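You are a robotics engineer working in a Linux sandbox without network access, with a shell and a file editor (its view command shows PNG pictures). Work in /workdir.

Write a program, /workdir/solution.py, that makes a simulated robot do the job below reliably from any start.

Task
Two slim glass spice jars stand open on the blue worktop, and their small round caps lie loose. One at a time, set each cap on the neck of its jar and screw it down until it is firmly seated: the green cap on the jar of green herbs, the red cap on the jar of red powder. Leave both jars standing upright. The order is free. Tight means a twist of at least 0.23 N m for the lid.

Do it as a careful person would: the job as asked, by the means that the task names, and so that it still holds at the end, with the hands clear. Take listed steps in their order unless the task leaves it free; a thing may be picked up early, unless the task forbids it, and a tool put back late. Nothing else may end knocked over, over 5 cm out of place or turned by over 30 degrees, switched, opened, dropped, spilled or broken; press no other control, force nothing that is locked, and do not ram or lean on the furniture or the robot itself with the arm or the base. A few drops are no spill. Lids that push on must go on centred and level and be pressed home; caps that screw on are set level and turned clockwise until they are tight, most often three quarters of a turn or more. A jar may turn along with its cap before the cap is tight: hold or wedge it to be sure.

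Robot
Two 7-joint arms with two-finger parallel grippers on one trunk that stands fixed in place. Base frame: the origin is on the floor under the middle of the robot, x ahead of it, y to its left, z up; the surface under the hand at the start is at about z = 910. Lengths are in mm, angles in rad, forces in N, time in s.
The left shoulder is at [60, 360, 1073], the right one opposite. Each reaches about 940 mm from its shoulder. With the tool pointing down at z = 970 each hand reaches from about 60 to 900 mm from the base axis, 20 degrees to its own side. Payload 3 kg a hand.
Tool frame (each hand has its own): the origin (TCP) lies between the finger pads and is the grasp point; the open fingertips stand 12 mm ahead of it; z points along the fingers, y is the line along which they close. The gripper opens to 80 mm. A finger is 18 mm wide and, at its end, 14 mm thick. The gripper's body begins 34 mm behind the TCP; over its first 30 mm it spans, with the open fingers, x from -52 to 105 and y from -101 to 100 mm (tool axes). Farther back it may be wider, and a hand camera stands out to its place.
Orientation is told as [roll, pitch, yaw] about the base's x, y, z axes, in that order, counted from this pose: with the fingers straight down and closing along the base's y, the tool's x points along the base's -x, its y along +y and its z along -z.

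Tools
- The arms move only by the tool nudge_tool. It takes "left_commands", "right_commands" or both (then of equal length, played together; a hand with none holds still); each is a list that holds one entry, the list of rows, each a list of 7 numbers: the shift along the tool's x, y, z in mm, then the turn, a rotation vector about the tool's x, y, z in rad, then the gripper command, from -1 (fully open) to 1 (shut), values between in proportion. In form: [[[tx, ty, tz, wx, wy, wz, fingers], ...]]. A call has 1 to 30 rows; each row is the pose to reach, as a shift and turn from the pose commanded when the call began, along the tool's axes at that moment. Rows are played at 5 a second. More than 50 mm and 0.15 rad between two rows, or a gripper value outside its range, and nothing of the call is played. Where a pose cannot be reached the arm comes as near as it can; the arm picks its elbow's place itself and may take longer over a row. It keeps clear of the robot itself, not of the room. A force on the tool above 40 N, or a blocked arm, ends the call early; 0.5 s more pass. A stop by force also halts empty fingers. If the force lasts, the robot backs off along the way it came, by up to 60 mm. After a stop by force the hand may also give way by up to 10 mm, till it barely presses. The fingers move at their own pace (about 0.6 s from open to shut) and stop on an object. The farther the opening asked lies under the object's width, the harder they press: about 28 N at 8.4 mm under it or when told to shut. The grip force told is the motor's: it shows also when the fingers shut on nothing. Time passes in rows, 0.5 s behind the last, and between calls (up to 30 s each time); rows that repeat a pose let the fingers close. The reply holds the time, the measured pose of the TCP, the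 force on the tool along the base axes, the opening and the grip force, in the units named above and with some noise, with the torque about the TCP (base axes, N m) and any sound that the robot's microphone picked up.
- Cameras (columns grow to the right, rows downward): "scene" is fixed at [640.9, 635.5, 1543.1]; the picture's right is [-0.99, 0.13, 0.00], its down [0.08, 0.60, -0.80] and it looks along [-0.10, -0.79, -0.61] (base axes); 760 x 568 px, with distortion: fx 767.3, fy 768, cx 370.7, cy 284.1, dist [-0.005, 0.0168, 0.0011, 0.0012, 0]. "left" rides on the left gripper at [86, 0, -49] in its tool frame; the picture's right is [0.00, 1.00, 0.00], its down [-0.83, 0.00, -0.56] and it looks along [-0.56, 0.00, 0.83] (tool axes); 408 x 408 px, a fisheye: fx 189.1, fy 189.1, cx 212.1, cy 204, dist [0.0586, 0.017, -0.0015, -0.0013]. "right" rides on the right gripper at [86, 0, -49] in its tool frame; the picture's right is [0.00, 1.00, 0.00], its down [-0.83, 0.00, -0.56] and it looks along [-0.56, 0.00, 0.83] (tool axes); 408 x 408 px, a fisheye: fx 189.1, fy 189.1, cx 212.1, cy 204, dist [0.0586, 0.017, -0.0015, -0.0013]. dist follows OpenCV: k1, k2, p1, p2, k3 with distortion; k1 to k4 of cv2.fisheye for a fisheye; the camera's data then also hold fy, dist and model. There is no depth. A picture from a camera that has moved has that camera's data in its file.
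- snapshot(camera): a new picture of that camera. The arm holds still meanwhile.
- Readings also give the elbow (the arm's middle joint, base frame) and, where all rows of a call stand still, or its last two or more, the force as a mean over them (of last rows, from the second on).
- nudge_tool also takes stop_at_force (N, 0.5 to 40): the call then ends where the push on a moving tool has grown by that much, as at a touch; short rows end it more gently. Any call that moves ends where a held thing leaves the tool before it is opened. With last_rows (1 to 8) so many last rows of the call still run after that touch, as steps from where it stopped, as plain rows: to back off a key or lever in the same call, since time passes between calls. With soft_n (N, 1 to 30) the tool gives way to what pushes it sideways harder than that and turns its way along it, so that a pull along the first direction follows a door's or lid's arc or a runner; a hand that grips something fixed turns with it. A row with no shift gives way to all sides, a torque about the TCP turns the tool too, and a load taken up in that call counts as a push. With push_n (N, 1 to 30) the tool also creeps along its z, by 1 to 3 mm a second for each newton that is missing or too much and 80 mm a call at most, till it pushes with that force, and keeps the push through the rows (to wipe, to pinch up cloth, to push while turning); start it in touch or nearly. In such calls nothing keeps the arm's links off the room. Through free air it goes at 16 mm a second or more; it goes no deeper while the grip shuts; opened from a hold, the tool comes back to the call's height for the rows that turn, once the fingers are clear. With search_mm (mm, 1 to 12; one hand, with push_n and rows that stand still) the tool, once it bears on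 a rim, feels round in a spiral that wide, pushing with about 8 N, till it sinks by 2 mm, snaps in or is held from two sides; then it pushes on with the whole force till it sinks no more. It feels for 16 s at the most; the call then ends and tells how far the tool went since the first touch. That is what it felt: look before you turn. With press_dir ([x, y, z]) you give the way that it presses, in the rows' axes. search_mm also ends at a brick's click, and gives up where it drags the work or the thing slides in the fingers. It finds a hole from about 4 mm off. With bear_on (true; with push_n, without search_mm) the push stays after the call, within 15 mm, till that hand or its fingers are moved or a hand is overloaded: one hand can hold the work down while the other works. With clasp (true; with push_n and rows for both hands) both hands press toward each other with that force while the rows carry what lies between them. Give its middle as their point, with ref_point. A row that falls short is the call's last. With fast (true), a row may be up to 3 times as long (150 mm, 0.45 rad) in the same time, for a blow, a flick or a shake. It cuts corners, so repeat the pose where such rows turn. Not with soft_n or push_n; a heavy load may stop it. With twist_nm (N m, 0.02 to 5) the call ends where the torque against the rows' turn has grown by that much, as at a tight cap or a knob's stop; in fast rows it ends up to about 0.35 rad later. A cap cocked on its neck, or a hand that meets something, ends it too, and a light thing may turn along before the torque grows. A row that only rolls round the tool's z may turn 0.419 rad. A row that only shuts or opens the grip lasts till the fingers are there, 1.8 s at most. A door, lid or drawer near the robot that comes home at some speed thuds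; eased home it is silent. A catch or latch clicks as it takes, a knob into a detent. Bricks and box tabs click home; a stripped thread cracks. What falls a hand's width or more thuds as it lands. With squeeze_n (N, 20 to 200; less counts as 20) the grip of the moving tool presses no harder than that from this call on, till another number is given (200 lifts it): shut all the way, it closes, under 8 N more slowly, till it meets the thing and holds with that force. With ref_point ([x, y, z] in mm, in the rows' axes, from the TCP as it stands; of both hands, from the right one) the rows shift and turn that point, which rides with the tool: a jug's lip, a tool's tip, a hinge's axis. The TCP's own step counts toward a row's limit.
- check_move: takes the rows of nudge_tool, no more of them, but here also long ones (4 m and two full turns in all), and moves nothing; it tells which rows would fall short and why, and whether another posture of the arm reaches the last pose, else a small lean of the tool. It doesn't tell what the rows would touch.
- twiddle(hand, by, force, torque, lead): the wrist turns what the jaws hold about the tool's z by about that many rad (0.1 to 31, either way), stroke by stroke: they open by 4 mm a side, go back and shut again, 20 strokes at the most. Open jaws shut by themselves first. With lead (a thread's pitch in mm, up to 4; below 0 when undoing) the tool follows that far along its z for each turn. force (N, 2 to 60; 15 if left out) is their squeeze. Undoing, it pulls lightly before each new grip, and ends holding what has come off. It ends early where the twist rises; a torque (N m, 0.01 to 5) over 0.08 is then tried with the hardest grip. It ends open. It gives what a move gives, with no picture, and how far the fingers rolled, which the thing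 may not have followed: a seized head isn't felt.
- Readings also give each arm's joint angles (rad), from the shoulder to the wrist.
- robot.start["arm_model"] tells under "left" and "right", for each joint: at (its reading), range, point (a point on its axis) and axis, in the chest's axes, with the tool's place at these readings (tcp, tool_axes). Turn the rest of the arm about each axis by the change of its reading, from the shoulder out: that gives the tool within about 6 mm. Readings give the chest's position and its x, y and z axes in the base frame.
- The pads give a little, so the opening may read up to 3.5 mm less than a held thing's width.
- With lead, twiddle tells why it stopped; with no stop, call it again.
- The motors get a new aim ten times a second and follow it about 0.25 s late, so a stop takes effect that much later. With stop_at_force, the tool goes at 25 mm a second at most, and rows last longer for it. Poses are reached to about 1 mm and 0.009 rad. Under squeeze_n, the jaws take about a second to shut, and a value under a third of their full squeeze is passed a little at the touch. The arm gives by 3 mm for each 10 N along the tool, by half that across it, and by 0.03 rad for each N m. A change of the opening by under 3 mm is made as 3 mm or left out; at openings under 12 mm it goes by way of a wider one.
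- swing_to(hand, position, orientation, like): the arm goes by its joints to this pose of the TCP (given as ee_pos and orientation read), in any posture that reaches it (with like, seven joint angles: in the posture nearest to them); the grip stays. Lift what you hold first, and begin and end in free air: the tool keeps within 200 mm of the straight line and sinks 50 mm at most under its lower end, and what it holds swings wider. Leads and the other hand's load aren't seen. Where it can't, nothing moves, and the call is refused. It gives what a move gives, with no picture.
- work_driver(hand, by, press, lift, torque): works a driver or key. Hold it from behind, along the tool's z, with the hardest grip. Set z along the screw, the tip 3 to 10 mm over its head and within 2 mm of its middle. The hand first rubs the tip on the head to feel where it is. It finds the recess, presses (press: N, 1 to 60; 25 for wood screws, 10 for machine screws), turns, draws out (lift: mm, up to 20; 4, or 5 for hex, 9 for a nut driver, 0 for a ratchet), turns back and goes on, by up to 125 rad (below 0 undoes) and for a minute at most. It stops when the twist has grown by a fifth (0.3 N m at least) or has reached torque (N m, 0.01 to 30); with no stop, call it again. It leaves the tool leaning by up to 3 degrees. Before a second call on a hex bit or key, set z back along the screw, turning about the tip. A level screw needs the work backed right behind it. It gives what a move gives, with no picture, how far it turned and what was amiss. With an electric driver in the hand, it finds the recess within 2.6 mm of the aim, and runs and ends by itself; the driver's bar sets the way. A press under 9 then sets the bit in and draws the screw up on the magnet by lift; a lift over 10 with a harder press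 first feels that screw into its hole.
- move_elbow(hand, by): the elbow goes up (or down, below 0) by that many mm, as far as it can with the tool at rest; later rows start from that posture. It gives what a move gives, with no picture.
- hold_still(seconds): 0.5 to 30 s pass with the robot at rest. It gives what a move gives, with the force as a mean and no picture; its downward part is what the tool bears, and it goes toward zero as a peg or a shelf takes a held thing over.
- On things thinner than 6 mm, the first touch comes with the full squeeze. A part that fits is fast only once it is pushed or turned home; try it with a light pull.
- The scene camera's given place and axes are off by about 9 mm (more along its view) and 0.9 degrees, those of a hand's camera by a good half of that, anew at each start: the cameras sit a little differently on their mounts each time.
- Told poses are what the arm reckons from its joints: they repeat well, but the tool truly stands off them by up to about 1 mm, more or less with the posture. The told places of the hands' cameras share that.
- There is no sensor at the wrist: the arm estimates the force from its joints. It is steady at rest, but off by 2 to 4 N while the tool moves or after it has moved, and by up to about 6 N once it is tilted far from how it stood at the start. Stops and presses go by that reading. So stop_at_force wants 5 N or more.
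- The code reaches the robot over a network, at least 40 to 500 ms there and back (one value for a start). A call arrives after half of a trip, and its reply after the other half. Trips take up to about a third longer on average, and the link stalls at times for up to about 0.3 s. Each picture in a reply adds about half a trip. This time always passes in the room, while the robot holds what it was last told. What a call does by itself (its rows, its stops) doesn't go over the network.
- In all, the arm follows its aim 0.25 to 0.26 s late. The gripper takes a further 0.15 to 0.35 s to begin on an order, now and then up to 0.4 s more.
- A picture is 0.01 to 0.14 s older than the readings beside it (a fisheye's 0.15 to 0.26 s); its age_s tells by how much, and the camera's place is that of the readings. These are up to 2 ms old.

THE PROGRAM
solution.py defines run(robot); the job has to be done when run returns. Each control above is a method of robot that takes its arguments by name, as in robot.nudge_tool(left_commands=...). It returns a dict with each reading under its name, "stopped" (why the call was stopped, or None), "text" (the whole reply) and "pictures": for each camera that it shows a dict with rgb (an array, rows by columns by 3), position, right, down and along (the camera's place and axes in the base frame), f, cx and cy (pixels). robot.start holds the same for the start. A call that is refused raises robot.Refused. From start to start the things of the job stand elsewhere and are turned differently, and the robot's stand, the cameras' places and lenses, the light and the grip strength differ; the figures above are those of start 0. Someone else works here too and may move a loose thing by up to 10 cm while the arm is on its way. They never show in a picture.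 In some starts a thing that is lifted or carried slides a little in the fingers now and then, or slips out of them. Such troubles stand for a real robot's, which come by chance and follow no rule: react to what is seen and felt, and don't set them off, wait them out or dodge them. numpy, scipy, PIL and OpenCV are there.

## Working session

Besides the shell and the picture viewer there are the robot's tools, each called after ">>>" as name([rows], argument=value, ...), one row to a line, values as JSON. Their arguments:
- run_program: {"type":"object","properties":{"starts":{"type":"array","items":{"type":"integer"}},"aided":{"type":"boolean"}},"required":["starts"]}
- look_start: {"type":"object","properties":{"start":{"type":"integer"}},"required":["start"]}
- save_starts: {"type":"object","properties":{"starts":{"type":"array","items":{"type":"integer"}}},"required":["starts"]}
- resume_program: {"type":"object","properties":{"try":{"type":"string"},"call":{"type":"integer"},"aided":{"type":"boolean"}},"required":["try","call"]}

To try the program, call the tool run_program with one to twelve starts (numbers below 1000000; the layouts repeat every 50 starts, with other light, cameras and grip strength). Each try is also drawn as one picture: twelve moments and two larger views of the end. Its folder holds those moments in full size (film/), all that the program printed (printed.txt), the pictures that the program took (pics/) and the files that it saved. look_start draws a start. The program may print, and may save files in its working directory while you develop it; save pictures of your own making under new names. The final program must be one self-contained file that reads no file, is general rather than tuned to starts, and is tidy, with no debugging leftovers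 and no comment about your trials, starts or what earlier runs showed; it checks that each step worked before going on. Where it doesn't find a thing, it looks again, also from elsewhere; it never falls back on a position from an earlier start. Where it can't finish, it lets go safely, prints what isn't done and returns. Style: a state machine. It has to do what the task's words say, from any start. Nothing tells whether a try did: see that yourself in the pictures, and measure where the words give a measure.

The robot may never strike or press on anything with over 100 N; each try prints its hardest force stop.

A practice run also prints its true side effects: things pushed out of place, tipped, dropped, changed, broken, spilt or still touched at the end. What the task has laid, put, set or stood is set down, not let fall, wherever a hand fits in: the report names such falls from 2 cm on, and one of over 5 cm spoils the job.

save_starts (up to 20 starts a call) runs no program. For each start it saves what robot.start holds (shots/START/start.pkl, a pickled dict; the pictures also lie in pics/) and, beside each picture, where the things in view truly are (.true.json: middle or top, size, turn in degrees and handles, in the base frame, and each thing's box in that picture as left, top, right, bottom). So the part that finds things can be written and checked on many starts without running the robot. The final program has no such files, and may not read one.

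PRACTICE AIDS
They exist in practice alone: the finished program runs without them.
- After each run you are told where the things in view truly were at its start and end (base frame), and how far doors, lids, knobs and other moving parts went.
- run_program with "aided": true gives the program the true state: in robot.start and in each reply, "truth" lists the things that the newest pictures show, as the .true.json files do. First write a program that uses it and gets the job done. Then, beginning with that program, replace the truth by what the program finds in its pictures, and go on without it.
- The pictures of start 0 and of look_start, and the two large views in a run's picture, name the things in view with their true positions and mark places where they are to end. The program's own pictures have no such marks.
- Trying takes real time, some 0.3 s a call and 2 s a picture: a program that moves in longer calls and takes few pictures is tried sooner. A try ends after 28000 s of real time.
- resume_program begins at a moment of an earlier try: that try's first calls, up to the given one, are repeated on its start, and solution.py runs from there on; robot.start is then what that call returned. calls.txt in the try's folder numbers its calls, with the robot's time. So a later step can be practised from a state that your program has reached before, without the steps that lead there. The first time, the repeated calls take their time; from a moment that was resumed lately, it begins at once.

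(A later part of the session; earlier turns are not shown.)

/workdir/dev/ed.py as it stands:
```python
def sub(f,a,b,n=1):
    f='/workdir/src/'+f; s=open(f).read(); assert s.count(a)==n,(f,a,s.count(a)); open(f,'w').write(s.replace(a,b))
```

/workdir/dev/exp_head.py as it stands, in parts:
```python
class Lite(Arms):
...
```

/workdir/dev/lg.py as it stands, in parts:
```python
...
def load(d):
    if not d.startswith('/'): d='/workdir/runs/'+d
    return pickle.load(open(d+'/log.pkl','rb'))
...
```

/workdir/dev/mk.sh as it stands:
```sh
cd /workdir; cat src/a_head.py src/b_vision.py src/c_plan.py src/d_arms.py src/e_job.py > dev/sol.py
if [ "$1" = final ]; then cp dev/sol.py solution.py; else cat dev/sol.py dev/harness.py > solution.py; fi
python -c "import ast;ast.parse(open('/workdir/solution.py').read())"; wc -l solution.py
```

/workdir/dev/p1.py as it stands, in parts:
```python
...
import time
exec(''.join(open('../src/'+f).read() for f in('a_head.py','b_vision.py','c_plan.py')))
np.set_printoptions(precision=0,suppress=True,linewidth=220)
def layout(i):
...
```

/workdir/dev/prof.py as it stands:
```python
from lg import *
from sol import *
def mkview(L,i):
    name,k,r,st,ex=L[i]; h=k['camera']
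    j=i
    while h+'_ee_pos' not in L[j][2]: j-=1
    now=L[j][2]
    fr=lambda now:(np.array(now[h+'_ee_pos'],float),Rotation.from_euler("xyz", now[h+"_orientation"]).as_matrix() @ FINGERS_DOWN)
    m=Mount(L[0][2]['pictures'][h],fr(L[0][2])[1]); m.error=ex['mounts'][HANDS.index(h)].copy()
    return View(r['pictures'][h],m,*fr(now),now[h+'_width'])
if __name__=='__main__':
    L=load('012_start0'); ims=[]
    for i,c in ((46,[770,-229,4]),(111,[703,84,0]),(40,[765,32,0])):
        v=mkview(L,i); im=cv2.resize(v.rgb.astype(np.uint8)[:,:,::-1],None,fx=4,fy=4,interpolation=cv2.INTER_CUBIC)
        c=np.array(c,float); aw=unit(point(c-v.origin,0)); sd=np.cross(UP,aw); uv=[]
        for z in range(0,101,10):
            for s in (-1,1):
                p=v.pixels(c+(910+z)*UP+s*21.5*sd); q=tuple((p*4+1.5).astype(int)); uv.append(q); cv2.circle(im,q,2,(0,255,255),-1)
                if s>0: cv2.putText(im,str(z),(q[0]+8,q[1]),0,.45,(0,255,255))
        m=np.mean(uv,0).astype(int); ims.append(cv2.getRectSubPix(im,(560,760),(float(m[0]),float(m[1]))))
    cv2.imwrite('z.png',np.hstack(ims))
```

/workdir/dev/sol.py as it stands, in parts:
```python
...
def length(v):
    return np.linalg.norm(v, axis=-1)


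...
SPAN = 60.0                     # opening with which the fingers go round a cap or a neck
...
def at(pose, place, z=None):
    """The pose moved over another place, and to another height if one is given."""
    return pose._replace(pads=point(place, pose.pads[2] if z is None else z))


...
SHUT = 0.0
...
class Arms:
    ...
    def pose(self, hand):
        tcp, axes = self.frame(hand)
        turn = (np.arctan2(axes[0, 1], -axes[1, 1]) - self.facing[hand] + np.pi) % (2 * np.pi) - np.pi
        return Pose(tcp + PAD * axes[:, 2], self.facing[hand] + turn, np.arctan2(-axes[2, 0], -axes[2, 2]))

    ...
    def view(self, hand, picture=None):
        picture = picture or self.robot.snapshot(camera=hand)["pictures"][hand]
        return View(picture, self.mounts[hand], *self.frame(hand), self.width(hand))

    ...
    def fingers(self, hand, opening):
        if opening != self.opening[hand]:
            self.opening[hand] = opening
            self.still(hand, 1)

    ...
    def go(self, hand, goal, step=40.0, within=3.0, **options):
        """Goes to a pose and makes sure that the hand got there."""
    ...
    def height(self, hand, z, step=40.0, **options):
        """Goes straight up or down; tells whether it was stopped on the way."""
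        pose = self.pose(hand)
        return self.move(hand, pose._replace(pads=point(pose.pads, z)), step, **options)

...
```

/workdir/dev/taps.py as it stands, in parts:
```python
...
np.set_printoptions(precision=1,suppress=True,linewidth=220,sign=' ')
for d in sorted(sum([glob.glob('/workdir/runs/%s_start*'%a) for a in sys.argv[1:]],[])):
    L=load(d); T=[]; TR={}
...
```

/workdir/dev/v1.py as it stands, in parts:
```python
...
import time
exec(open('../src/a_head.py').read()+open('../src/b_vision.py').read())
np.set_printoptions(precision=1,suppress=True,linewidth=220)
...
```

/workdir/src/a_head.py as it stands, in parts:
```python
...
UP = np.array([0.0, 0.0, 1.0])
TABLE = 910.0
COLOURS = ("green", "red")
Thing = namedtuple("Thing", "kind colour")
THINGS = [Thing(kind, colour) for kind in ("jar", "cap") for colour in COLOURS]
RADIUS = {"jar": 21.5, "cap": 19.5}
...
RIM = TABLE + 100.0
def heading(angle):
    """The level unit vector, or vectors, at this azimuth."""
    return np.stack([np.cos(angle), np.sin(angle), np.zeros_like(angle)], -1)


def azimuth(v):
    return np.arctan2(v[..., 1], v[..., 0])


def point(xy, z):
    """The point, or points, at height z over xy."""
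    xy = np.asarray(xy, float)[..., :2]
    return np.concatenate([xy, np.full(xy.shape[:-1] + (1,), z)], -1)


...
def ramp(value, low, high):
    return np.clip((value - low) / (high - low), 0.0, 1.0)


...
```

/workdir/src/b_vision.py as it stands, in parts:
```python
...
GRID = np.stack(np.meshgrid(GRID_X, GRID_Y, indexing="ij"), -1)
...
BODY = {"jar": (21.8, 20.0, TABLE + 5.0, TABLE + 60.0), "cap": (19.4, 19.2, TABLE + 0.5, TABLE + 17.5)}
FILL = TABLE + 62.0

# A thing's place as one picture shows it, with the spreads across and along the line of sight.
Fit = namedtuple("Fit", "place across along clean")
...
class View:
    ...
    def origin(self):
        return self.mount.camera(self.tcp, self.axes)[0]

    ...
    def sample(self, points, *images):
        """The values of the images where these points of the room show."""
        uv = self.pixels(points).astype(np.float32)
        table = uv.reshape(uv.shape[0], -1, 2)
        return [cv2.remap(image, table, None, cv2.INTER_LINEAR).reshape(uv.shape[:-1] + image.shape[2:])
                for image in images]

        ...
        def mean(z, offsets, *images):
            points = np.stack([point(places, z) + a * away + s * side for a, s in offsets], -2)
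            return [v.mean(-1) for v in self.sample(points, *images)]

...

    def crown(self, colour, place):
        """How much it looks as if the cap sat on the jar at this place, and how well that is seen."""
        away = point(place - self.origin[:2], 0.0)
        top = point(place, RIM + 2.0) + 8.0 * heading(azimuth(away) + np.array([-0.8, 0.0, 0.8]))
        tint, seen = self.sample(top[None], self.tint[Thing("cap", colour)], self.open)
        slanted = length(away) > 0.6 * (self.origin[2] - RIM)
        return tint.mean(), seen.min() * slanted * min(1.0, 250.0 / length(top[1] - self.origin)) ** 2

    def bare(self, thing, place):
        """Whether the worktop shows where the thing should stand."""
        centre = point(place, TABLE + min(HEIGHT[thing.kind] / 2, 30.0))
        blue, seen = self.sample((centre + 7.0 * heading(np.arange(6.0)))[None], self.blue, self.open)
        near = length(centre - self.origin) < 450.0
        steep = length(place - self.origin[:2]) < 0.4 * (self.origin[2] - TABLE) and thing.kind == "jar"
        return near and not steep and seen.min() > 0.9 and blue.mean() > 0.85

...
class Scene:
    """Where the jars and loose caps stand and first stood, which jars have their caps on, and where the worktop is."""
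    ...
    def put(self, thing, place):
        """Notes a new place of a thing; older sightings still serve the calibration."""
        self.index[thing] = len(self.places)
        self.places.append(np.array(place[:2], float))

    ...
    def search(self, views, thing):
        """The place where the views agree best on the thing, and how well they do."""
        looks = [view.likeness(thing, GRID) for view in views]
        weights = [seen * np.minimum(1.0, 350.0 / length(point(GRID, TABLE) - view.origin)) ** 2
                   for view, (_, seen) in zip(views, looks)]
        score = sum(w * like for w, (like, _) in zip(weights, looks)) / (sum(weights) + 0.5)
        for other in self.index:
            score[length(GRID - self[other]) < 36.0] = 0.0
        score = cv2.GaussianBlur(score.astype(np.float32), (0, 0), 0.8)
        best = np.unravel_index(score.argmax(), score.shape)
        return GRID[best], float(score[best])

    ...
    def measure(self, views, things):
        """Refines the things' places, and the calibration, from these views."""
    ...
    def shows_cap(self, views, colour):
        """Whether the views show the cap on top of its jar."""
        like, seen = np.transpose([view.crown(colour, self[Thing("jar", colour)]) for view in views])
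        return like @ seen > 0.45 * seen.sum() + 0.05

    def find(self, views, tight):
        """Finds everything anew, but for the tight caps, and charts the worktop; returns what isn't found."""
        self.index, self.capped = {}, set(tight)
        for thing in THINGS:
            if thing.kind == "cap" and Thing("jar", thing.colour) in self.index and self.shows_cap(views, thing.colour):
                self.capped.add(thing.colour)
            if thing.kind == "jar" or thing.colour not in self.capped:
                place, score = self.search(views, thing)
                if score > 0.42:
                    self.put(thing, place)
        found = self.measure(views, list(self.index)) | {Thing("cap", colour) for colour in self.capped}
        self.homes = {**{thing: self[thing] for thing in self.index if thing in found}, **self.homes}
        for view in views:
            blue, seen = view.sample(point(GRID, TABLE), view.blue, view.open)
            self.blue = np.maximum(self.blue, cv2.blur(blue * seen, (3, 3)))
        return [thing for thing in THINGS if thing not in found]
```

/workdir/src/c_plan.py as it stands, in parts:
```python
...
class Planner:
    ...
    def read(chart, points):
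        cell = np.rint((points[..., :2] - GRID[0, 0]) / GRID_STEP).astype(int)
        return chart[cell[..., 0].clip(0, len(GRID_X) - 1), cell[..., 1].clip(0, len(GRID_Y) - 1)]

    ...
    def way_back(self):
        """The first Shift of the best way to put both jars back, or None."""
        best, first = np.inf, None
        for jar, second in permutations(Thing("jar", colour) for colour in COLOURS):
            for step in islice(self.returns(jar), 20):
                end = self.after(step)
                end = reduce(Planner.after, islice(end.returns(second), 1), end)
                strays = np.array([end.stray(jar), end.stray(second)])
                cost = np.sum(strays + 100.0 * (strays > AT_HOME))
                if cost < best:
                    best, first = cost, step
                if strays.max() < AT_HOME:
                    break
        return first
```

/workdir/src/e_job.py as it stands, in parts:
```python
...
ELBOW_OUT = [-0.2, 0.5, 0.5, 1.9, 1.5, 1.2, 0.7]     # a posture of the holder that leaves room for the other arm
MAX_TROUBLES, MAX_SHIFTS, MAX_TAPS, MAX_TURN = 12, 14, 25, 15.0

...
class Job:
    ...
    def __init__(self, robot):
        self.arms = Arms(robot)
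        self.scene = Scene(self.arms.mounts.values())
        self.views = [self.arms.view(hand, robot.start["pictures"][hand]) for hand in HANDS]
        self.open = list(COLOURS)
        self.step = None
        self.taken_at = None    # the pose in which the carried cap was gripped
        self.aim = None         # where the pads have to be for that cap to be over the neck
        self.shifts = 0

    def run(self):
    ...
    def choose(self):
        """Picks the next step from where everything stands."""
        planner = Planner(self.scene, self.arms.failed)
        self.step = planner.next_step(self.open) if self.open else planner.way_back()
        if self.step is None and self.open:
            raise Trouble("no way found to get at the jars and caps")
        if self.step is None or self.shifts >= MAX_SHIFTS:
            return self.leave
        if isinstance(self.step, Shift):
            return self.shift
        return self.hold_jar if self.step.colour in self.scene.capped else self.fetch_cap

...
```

```bash
cd /workdir/dev; cat exp_head.py; cat > e9.py <<'E'

def run(robot):
    A = Lite(robot); h = 'left'; A.opening[h] = SHUT
    p0 = A.pose(h); last = None
    def z():
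        A.now['truth'] = robot.snapshot(camera=h)['truth']
        return [(t['centre'][2] - 960, t['tilt']) for t in A.now['truth'] if t['name'] == 'spice jar' and length(np.array(t['centre'][:2]) - A.pose(h).pads[:2]) < 25]
    A.height(h, p0.pads[2] + 8, 2.5); out = []
    for i in range(40):
        A.go(h, at(p0, p0.pads[:2] + (i % 2) * np.array([-15., 22.]), p0.pads[2] + 8), 8.0)
        q = z(); out.append('%d/%d' % q[0] if q else '?')
        if q and q[0][0] < 2:
            A.height(h, p0.pads[2], 1.5, stop_at_force=5); A.fingers(h, SPAN); A.height(h, p0.pads[2], 2.); A.fingers(h, SHUT); A.height(h, p0.pads[2] + 8, 2.5); out.append('R')
    print(' '.join(out), A.now['time'])
    A.height(h, p0.pads[2] - 3, 1.5, stop_at_force=5); A.fingers(h, SPAN)
E
sh mk.sh final; cat sol.py exp_head.py e9.py > ../solution.py
```

```text
class Lite(Arms):
    def __init__(self, robot):
        self.robot, self.now = robot, robot.start
        self.facing = dict.fromkeys(HANDS, np.pi)
        for h in HANDS: self.facing[h] = self.pose(h).facing
        self.opening = {h: (0.0 if self.now[h + "_grip_force"] > 5 else 60.0) for h in HANDS}
        self.failed = []
    def rel(self, hand, name="spice jar"):
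        P = self.pose(hand); p = P.pads
        t = min([t for t in self.now["truth"] if t["name"] == name], key=lambda t: length(np.array(t["centre"][:2]) - p[:2]))
        d = np.array(t["centre"]) - p; h = heading(P.facing)
        return "%.0f,%.0f,%.0f/%d w%.1f%s" % (d @ h, d @ np.cross(UP, h), d[2], t["tilt"], self.width(hand), "!" if self.now["stopped"] else "")
1167 solution.py
```

>>> resume_program(try="027_start9", call=188, aided=true)

```text
start 9: the program ran to its end; ended at 410 s after 88 calls; force stops 0; side effects: none; picture: runs/028_start9/film.png
truly, at the start (base frame, mm): spice jar middle [754.0, -1.0, 960.0], turned -175.0 degrees; spice jar middle [687.0, -29.0, 960.0], turned -95.0 degrees; lid middle [520.0, -67.0, 919.0], turned -90.0 degrees; lid middle [520.0, 133.0, 919.0], turned -90.0 degrees; corner drawer middle [605.0, -285.0, 770.0], slid to 0.0 (shut 0.0, open 380.0); cooker oven dial middle [448.0, 342.0, 857.0], turned to 0.0 degrees (shut 0.0, open 260.0)
truly, at the end (base frame, mm): spice jar middle [607.0, 185.0, 960.0], turned 177.0 degrees; spice jar middle [687.0, -29.0, 960.0], turned -105.0 degrees; lid middle [607.0, 185.0, 1004.0], turned -8.0 degrees; lid middle [687.0, -29.0, 1004.0], turned -8.0 degrees; cooker-side drawer middle [606.0, 80.0, 771.0], slid to 0.0 (shut 0.0, open 380.0); cooker oven dial middle [448.0, 342.0, 857.0], turned to 0.0 degrees (shut 0.0, open 260.0); cooker front right knob middle [448.0, 473.0, 857.0], turned to 180.0 degrees (shut 180.0, open 0.0); batter bowl middle [377.0, -711.0, 978.0], turned -66.0 degrees
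truly, parts that move: corner drawer slides from 0 (shut) to 380 (open) mm: 0 at the start, 0 to 0 on the way, 0 at the end; cooker oven dial turns from 0 (shut) to 260 (open) degrees: 0 at the start, 0 to 0 on the way, 0 at the end; cooker-side drawer slides from 0 (shut) to 380 (open) mm: 0 at the start, 0 to 0 on the way, 0 at the end; cooker front right knob turns from 180 (shut) to 0 (open) degrees: 180 at the start, 180 to 180 on the way, 180 at the end; cooker back right knob turns from 180 (shut) to 0 (open) degrees: 180 at the start, 180 to 180 on the way, 180 at the end
8/1 4/0 3/0 4/0 4/0 2/2 2/3 2/2 3/2 3/2 3/2 2/3 2/3 1/3 R 9/1 9/1 9/1 8/1 9/1 8/1 8/1 8/1 9/1 8/1 10/1 8/1 9/1 9/1 10/1 9/1 8/1 9/1 9/1 9/1 8/1 9/1 9/1 8/1 8/1 9/1 405.4
```

>>> resume_program(try="027_start9", call=25, aided=true)

```text
start 9: the program ran to its end; ended at 112 s after 83 calls; force stops 0; side effects: none; picture: runs/029_start9/film.png
truly, at the start (base frame, mm): spice jar middle [754.0, -1.0, 960.0], turned -175.0 degrees; spice jar middle [687.0, -29.0, 960.0], turned -95.0 degrees; lid middle [520.0, -67.0, 919.0], turned -90.0 degrees; lid middle [520.0, 133.0, 919.0], turned -90.0 degrees; corner drawer middle [605.0, -285.0, 770.0], slid to 0.0 (shut 0.0, open 380.0); cooker oven dial middle [448.0, 342.0, 857.0], turned to 0.0 degrees (shut 0.0, open 260.0)
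truly, at the end (base frame, mm): spice jar middle [740.0, 22.0, 960.0], turned -172.0 degrees; spice jar middle [687.0, -29.0, 960.0], turned -95.0 degrees; lid middle [520.0, -67.0, 919.0], turned -90.0 degrees; lid middle [520.0, 133.0, 919.0], turned -90.0 degrees; cooker-side drawer middle [606.0, 80.0, 771.0], slid to 0.0 (shut 0.0, open 380.0); batter bowl middle [377.0, -711.0, 978.0], turned -66.0 degrees; corner drawer middle [605.0, -285.0, 770.0], slid to 0.0 (shut 0.0, open 380.0)
truly, parts that move: corner drawer slides from 0 (shut) to 380 (open) mm: 0 at the start, 0 to 0 on the way, 0 at the end; cooker oven dial turns from 0 (shut) to 260 (open) degrees: 0 at the start, 0 to 0 on the way, 0 at the end; cooker-side drawer slides from 0 (shut) to 380 (open) mm: 0 at the start, 0 to 0 on the way, 0 at the end; cooker front right knob turns from 180 (shut) to 0 (open) degrees: 180 at the start, 180 to 180 on the way, 180 at the end; cooker back right knob turns from 180 (shut) to 0 (open) degrees: 180 at the start, 180 to 180 on the way, 180 at the end
8/1 8/1 9/1 7/1 9/1 8/1 8/1 8/1 8/1 9/1 8/1 8/1 8/1 8/1 8/1 8/1 9/1 8/1 9/1 8/1 8/1 9/1 8/1 7/1 8/1 7/1 8/1 8/1 8/1 9/1 8/1 7/1 9/0 7/1 7/0 9/1 7/0 8/1 7/1 8/1 108.3
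```

```bash
cd /workdir/dev; python - <<'E'
from ed import sub
s=open('../src/b_vision.py').read()
a=s.index('    def crown(self'); b=s.index('    def bare(self')
s=s[:a]+'''    def crown(self, colour, place):
        """How much of the cap's colour, and how much bare worktop, shows at the top of the jar at this place."""
        away = point(place - self.origin[:2], 0.0)
        slant = length(away) / (self.origin[2] - RIM)
        fan = heading(azimuth(away) + np.array([-0.7, 0.0, 0.7]))
        end_and_side = np.stack([point(place, RIM + 2.0) + 8.0 * fan, point(place, RIM - 1.0) - 19.0 * fan])
        tint, blue, seen = self.sample(end_and_side, self.tint[Thing("cap", colour)], self.blue, self.open)
        # Seen from too steep above, the jar's contents show in those places.
        weight = seen.min(1) * (slant > np.array([0.6, 1.2])) * min(1.0, 250.0 / length(away + RIM * UP - self.origin[2] * UP)) ** 2
        return np.max(weight * tint.mean(1)), weight[0] * blue[0].mean()

'''+s[b:]
s=s.replace('''        weight = seen.min(1) * (slant > np.array([0.6, 1.2])) * min(1.0, 250.0 / length(away + RIM * UP - self.origin[2] * UP)) ** 2
''','''        weight = seen.min(1) * (slant > np.array([0.6, 1.2]))
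        weight *= min(1.0, 250.0 / length(point(place, RIM) - self.origin)) ** 2
''')
s=s.replace('''        like, seen = np.transpose([view.crown(colour, self[Thing("jar", colour)]) for view in views])
        return like @ seen > 0.45 * seen.sum() + 0.05
''','''        cap, worktop = np.sum([view.crown(colour, self[Thing("jar", colour)]) for view in views], 0)
        return cap > worktop + 0.15
''')
a=s.index('        self.index, self.capped = {}, set(tight)'); b=s.index('        for view in views:\n            blue, seen')
s=s[:a]+'''        self.index, self.capped = {}, set(tight)
        wanted = [thing for thing in THINGS if thing.kind == "jar" or thing.colour not in tight]
        for thing in wanted:
            place, score = self.search(views, thing)
            if score > 0.42:
                self.put(thing, place)
        found = self.measure(views, list(self.index))
        self.index = {thing: self.index[thing] for thing in wanted if thing in found}
        self.homes = {**{thing: self[thing] for thing in self.index}, **self.homes}
        for colour in COLOURS:
            if Thing("jar", colour) in found and Thing("cap", colour) not in found and self.shows_cap(views, colour):
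                self.capped.add(colour)
'''+s[b:]
s=s.replace('''        return [thing for thing in THINGS if thing not in found]''','''        return [thing for thing in wanted if thing not in found and (thing.kind == "jar" or thing.colour not in self.capped)]''')
open('../src/b_vision.py','w').write(s)
sub('e_job.py','''                self.taken_at = None
                self.arms.fingers(hand, SPAN)
''','''                self.taken_at = None
                self.arms.height(hand, pads[2] + 1.0)
                self.arms.fingers(hand, SPAN)
''')
sub('e_job.py','= 12, 14, 25, 15.0','= 20, 24, 25, 15.0')
E
sh mk.sh final; cat > cr.py <<'E'
from prof import *
import glob,os
# every survey of the given runs: what find says against the truth
for d in sorted(sum([glob.glob('/workdir/runs/%s_start*'%a) for a in sys.argv[1:]],[])):
    L=load(d); groups=[]; prev=None
    for i,e in enumerate(L):
        s=e[3][0] if e[3] else None
        if s=='survey' and prev!='survey': groups.append([])
        if s=='survey' and e[0]=='snapshot': groups[-1].append(i)
        prev=s
    out=[]
    for g in groups[:4]:
        V=[mkview(L,i) for i in g[:6]]; ms={}
        for i,v in zip(g,V): v.mount=ms.setdefault(L[i][1]['camera'],v.mount)
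        S=Scene([ms['left'],ms['right']]); miss=S.find(V,set())
        tr={tuple(t['centre']) for i in g[:6] for t in L[i][2]['truth'] if t['name']=='lid' and t['centre'][2]>990}
        o=''
        for c in COLOURS:
            j=Thing('jar',c)
            if j in S.index:
                on=any(length(np.array(t[:2])-S[j])<15 for t in tr); a,b=np.sum([v.crown(c,S[j]) for v in V],0)
                o+=f" {c[0]}{'C' if on else 'o'}{a:.1f}/{b:.1f}"+('' if on==(c in S.capped) else ' WRONG')
        out.append(o+(' MISSING%s'%miss if miss else ''))
    h=[]
    for i,e in enumerate(L):
        if e[0]=='snapshot' and e[3][0] in('hold_jar','release') and 'confirm' in e[3]:
            c='green' if "colour='green'" in e[4]['step'] else 'red'; h.append('%.1f/%.1f'%mkview(L,i).crown(c,e[4]['places']['jar',c]))
    print(os.path.basename(d),' |'.join(out),' H',*h[:4])
E
python cr.py 024 025 027
```

```text
1174 solution.py
024_start0  go0.0/0.2 ro0.3/0.2 | go0.0/0.3 ro0.0/0.5  H 1.0/0.0 1.0/0.0 1.0/0.0 1.0/0.0
024_start3  go0.0/1.9 ro0.0/0.3 | go0.0/2.2 ro0.0/0.3 | go0.0/2.0 ro0.0/0.3 | go0.0/1.9 ro0.0/0.3  H 1.0/0.0 1.0/0.0 1.0/0.0 1.0/0.0
024_start5  go0.0/0.2 ro0.0/0.0  H 1.0/0.0 1.0/0.0 1.0/0.0 1.0/0.0
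025_start1  go0.0/0.8 ro0.1/1.0  H 1.0/0.0 1.0/0.0 1.0/0.0 1.0/0.0
025_start2  go0.0/2.0 ro0.1/0.1  H 1.0/0.0 1.0/0.0 1.0/0.0 1.0/0.0
025_start3  go0.0/1.9 ro0.0/0.3  H 1.0/0.0 1.0/0.0 1.0/0.0 1.0/0.0
025_start4  go0.0/0.0 ro0.2/1.5 | go0.0/0.9 rC3.7/0.0  H 1.0/0.0 1.0/0.0 1.0/0.0 1.0/0.0
025_start6  go0.0/0.2 ro0.0/0.0 | go0.0/0.3 ro0.0/0.1 | go0.0/0.1 ro0.0/0.1  H 1.0/0.0 1.0/0.0 1.0/0.0 1.0/0.0
025_start7  go0.0/2.3 ro0.2/0.5 | go0.0/1.9 ro0.0/0.8  H 1.0/0.0 1.0/0.0 1.0/0.0 1.0/0.0
027_start1  go0.0/0.9 ro0.1/1.2  H 1.0/0.0 1.0/0.0 1.0/0.0 1.0/0.0
027_start11  go0.0/0.8 ro0.0/0.3  H 1.0/0.0 1.0/0.0 1.0/0.0 1.0/0.0
027_start12  go0.0/0.1 ro0.0/0.3 | go0.0/2.4 rC1.1/0.0 WRONG  H 1.0/0.0 1.0/0.0 1.0/0.0 1.0/0.0
027_start16  go0.0/0.0 ro0.1/0.0 | gC1.4/0.0 rC0.7/0.0 WRONG  H 1.0/0.0 1.0/0.0 1.0/0.0
027_start8  go0.0/0.1 ro0.1/0.3 | gC1.1/0.0 rC2.3/0.0  H 1.0/0.0 1.0/0.0 1.0/0.0 1.0/0.0
027_start9  go0.0/2.0 ro0.0/1.7 | gC2.2/0.0 rC3.9/0.0 | gC2.9/0.0 rC4.0/0.0  H 1.0/0.0 1.0/0.0 1.0/0.0 1.0/0.0
```

```bash
cd /workdir/dev; cat > cr2.py <<'E'
from prof import *
import glob,os
for d in sorted(sum([glob.glob('/workdir/runs/%s_start*'%a) for a in sys.argv[1:]],[])):
    L=load(d); groups=[]; prev=None
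    for i,e in enumerate(L):
        s=e[3][0] if e[3] else None
        if s=='survey' and prev!='survey': groups.append([])
        if s=='survey' and e[0]=='snapshot': groups[-1].append(i)
        prev=s
    for g in groups[:2]:
        V=[mkview(L,i) for i in g[:6]]; ms={}
        for i,v in zip(g,V): v.mount=ms.setdefault(L[i][1]['camera'],v.mount)
        S=Scene([ms['left'],ms['right']]); o=''
        tr={(t['name'][:3],*t['centre']) for i in g[:6] for t in L[i][2]['truth'] if t['name'] in('lid','spice jar') and t['centre'][2]<990}
        for t in THINGS:
            p,s=S.search(V,t); ok=any(q[0]==('lid' if t.kind=='cap' else 'spi') and length(np.array(q[1:3])-p)<20 for q in tr)
            S.put(t,p); p2,s2=S.search(V,t)
            o+=f" {t.colour[0]}{t.kind[0]} {s:.2f}"+('' if ok else '!%s'%p)+f"/{s2:.2f}"+(str(p2.astype(int).tolist()) if s2>.3 else '')
        print(os.path.basename(d),o)
E
python cr2.py 024 025 027
```

```text
024_start0  gj 0.63/0.44[565, 150] rj 0.84/0.28 gc 0.83/0.02 rc 0.88/0.24
024_start0  gj 0.74/0.42[560, 150] rj 0.85/0.32[560, -25] gc 0.86/0.01 rc 0.90/0.28
024_start3  gj 0.70/0.32[470, 30] rj 0.74/0.30[845, 385] gc 0.85/0.01 rc 0.76/0.28
024_start3  gj 0.75/0.31[475, 30] rj 0.77/0.42[480, -190] gc 0.83/0.01 rc 0.82/0.35[905, 445]
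024_start5  gj 0.77/0.40[570, 185] rj 0.84/0.28 gc 0.85/0.02 rc 0.88/0.26
025_start1  gj 0.73/0.28 rj 0.86/0.42[485, -190] gc 0.85/0.03 rc 0.75/0.29
025_start2  gj 0.83/0.30 rj 0.69/0.53[615, -295] gc 0.90/0.02 rc 0.86/0.56[710, 405]
025_start3  gj 0.69/0.33[470, 30] rj 0.74/0.30[845, 385] gc 0.85/0.02 rc 0.76/0.27
025_start4  gj 0.71/0.43[560, 130] rj 0.84/0.24 gc 0.84/0.03 rc 0.87/0.25
025_start4  gj 0.72/0.52[565, 135] rj 0.89/0.24 gc 0.85/0.01 rc 0.28![955. 445.]/0.11
025_start6  gj 0.80/0.29 rj 0.78/0.28 gc 0.80/0.03 rc 0.86/0.30[955, 390]
025_start6  gj 0.84/0.44[565, 100] rj 0.82/0.34[570, -120] gc 0.87/0.01 rc 0.91/0.49[665, 400]
025_start7  gj 0.85/0.43[520, 130] rj 0.84/0.31[840, 375] gc 0.85/0.00 rc 0.90/0.35[910, 440]
025_start7  gj 0.86/0.41[520, 130] rj 0.77/0.31[840, 375] gc 0.86/0.00 rc 0.90/0.38[910, 445]
027_start1  gj 0.72/0.28 rj 0.87/0.39[485, -190] gc 0.85/0.03 rc 0.75/0.29
027_start11  gj 0.55![825.  30.]/0.48[520, 145] rj 0.74/0.36[520, -25] gc 0.77/0.07 rc 0.89/0.21
027_start12  gj 0.48/0.25 rj 0.81/0.54[650, -235] gc 0.86/0.01 rc 0.87/0.55[705, 400]
027_start12  gj 0.86/0.29 rj 0.85/0.39[680, 350] gc 0.90/0.00 rc 0.62![715. 400.]/0.33[1005, 395]
027_start16  gj 0.76/0.45[520, 110] rj 0.66/0.47[525, -105] gc 0.85/0.00 rc 0.79/0.29
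027_start16  gj 0.83/0.20 rj 0.87/0.25 gc 0.14![385. -20.]/0.13 rc 0.42![910. 450.]/0.05
027_start8  gj 0.80/0.27 rj 0.71/0.59[570, -255] gc 0.83/0.01 rc 0.79/0.36[735, -445]
027_start8  gj 0.85/0.24 rj 0.86/0.36[885, 385] gc 0.17![ 455. -300.]/0.12 rc 0.30![960. 455.]/0.18
027_start9  gj 0.79/0.32[515, 130] rj 0.83/0.30[835, 370] gc 0.74/0.04 rc 0.82/0.33[905, 440]
027_start9  gj 0.84/0.21 rj 0.88/0.31[835, 375] gc 0.16![745.  30.]/0.12 rc 0.37![905. 440.]/0.04
```

```bash
cd /workdir/dev; python - <<'E'
from ed import sub
s=open('../src/b_vision.py').read()
a=s.index('    def find(self, views, tight)')
s=s[:a]+'''    def find(self, views, tight):
        """Charts the worktop and finds everything anew, but for the tight caps; returns what isn't found."""
        for view in views:
            blue, seen = view.sample(point(GRID, TABLE), view.blue, view.open)
            self.blue = np.maximum(self.blue, cv2.blur(blue * seen, (3, 3)))
        self.index = {}
        for thing in [Thing("cap", colour) for colour in COLOURS if colour not in tight] + JARS:
            place, score = self.search(views, thing)
            if score > LEAST_SCORE[thing.kind]:
                self.put(thing, place)
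        found = self.measure(views, list(self.index))
        self.index = {thing: number for thing, number in self.index.items() if thing in found}
        self.homes = {**{thing: self[thing] for thing in self.index}, **self.homes}
        not_loose = [colour for colour in COLOURS if Thing("cap", colour) not in found]
        self.capped = {colour for colour in not_loose
                       if colour in tight or Thing("jar", colour) in found and self.shows_cap(views, colour)}
        return ([jar for jar in JARS if jar not in found]
                + [Thing("cap", colour) for colour in not_loose if colour not in self.capped])
'''
s=s.replace('''        for other in self.index:
            score[length(GRID - self[other]) < 36.0] = 0.0
''','''        score *= ramp(cv2.blur(self.blue, (19, 19)), 0.15, 0.35)
        for known in self.index:
            score[length(GRID - self[known]) < 36.0] = 0.0
''')
s=s.replace('''"""The place where the views agree best on the thing, and how well they do."""''','''"""The free place on the worktop where the views agree best on the thing, and how well they do."""''')
s=s.replace('''FILL = TABLE + 62.0
''','''FILL = TABLE + 62.0
LEAST_SCORE = {"jar": 0.4, "cap": 0.5}
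''')
open('../src/b_vision.py','w').write(s)
sub('a_head.py','''THINGS = [Thing(kind, colour) for kind in ("jar", "cap") for colour in COLOURS]''','''JARS = [Thing("jar", colour) for colour in COLOURS]''')
sub('c_plan.py','''permutations(Thing("jar", colour) for colour in COLOURS)''','permutations(JARS)')
s=open('cr2.py').read()
s=s.replace("        for t in THINGS:","        S.find(V,set()); S.index={}\n        for t in [Thing('cap',c) for c in COLOURS]+JARS:")
open('cr2.py','w').write(s)
s=open('p1.py').read()
s=s.replace("np.set_printoptions","THINGS=JARS+[Thing('cap',c) for c in COLOURS]\nnp.set_printoptions")
open('p1.py','w').write(s)
E
sh mk.sh; python cr2.py 024 025 027 | sed 's/\[[0-9, -]*\]//g'; python cr.py 024 025 027 | grep -E "WRONG|MISS"
```

```text
1203 solution.py
024_start0  gc 0.85/0.02 rc 0.91/0.17 gj 0.65/0.09 rj 0.88/0.24
024_start0  gc 0.86/0.01 rc 0.91/0.31 gj 0.74/0.07 rj 0.85/0.24
024_start3  gc 0.88/0.01 rc 0.80/0.38 gj 0.72/0.10 rj 0.79/0.23
024_start3  gc 0.83/0.01 rc 0.83/0.38 gj 0.76/0.09 rj 0.77/0.22
024_start5  gc 0.86/0.01 rc 0.91/0.22 gj 0.79/0.10 rj 0.85/0.13
025_start1  gc 0.88/0.00 rc 0.76/0.16 gj 0.73/0.11 rj 0.88/0.21
025_start2  gc 0.91/0.01 rc 0.87/0.33 gj 0.83/0.13 rj 0.70/0.22
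025_start3  gc 0.87/0.01 rc 0.80/0.38 gj 0.71/0.10 rj 0.78/0.23
025_start4  gc 0.86/0.01 rc 0.91/0.18 gj 0.76/0.05 rj 0.88/0.16
025_start4  gc 0.85/0.01 rc 0.13![690.  -5.]/0.03 gj 0.71/0.05 rj 0.27![690.  40.]/0.14
025_start6  gc 0.87/0.01 rc 0.91/0.40 gj 0.85/0.08 rj 0.82/0.13
025_start6  gc 0.87/0.01 rc 0.91/0.40 gj 0.84/0.08 rj 0.81/0.15
025_start7  gc 0.86/0.01 rc 0.90/0.21 gj 0.86/0.06 rj 0.85/0.13
025_start7  gc 0.86/0.00 rc 0.90/0.28 gj 0.86/0.06 rj 0.76/0.14
027_start1  gc 0.88/0.00 rc 0.77/0.16 gj 0.72/0.12 rj 0.88/0.21
027_start11  gc 0.86/0.01 rc 0.90/0.24 gj 0.80/0.06 rj 0.73/0.15
027_start12  gc 0.90/0.00 rc 0.90/0.31 gj 0.54/0.13 rj 0.83/0.20
027_start12  gc 0.90/0.00 rc 0.22![ 600. -290.]/0.11 gj 0.86/0.11 rj 0.25![ 645. -290.]/0.22
027_start16  gc 0.86/0.00 rc 0.82/0.31 gj 0.77/0.16 rj 0.75/0.27
027_start16  gc 0.14![415. -90.]/0.10 rc 0.14![ 555. -180.]/0.05 gj 0.29![435. -55.]/0.20 rj 0.29![ 545. -140.]/0.09
027_start8  gc 0.91/0.00 rc 0.87/0.41 gj 0.77/0.08 rj 0.78/0.17
027_start8  gc 0.19![ 455. -250.]/0.16 rc 0.17![ 980. -545.]/0.14 gj 0.42/0.22 rj 0.85/0.20
027_start9  gc 0.86/0.00 rc 0.90/0.20 gj 0.87/0.14 rj 0.88/0.12
027_start9  gc 0.17![745.  30.]/0.12 rc 0.03![710. -30.]/0.03 gj 0.84/0.14 rj 0.29/0.13
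```

```bash
cd /workdir/dev; python - <<'E'
from ed import sub
sub('b_vision.py','{"jar": 0.4, "cap": 0.5}','{"jar": 0.35, "cap": 0.55}')
E
sh mk.sh
```

```text
1203 solution.py
```

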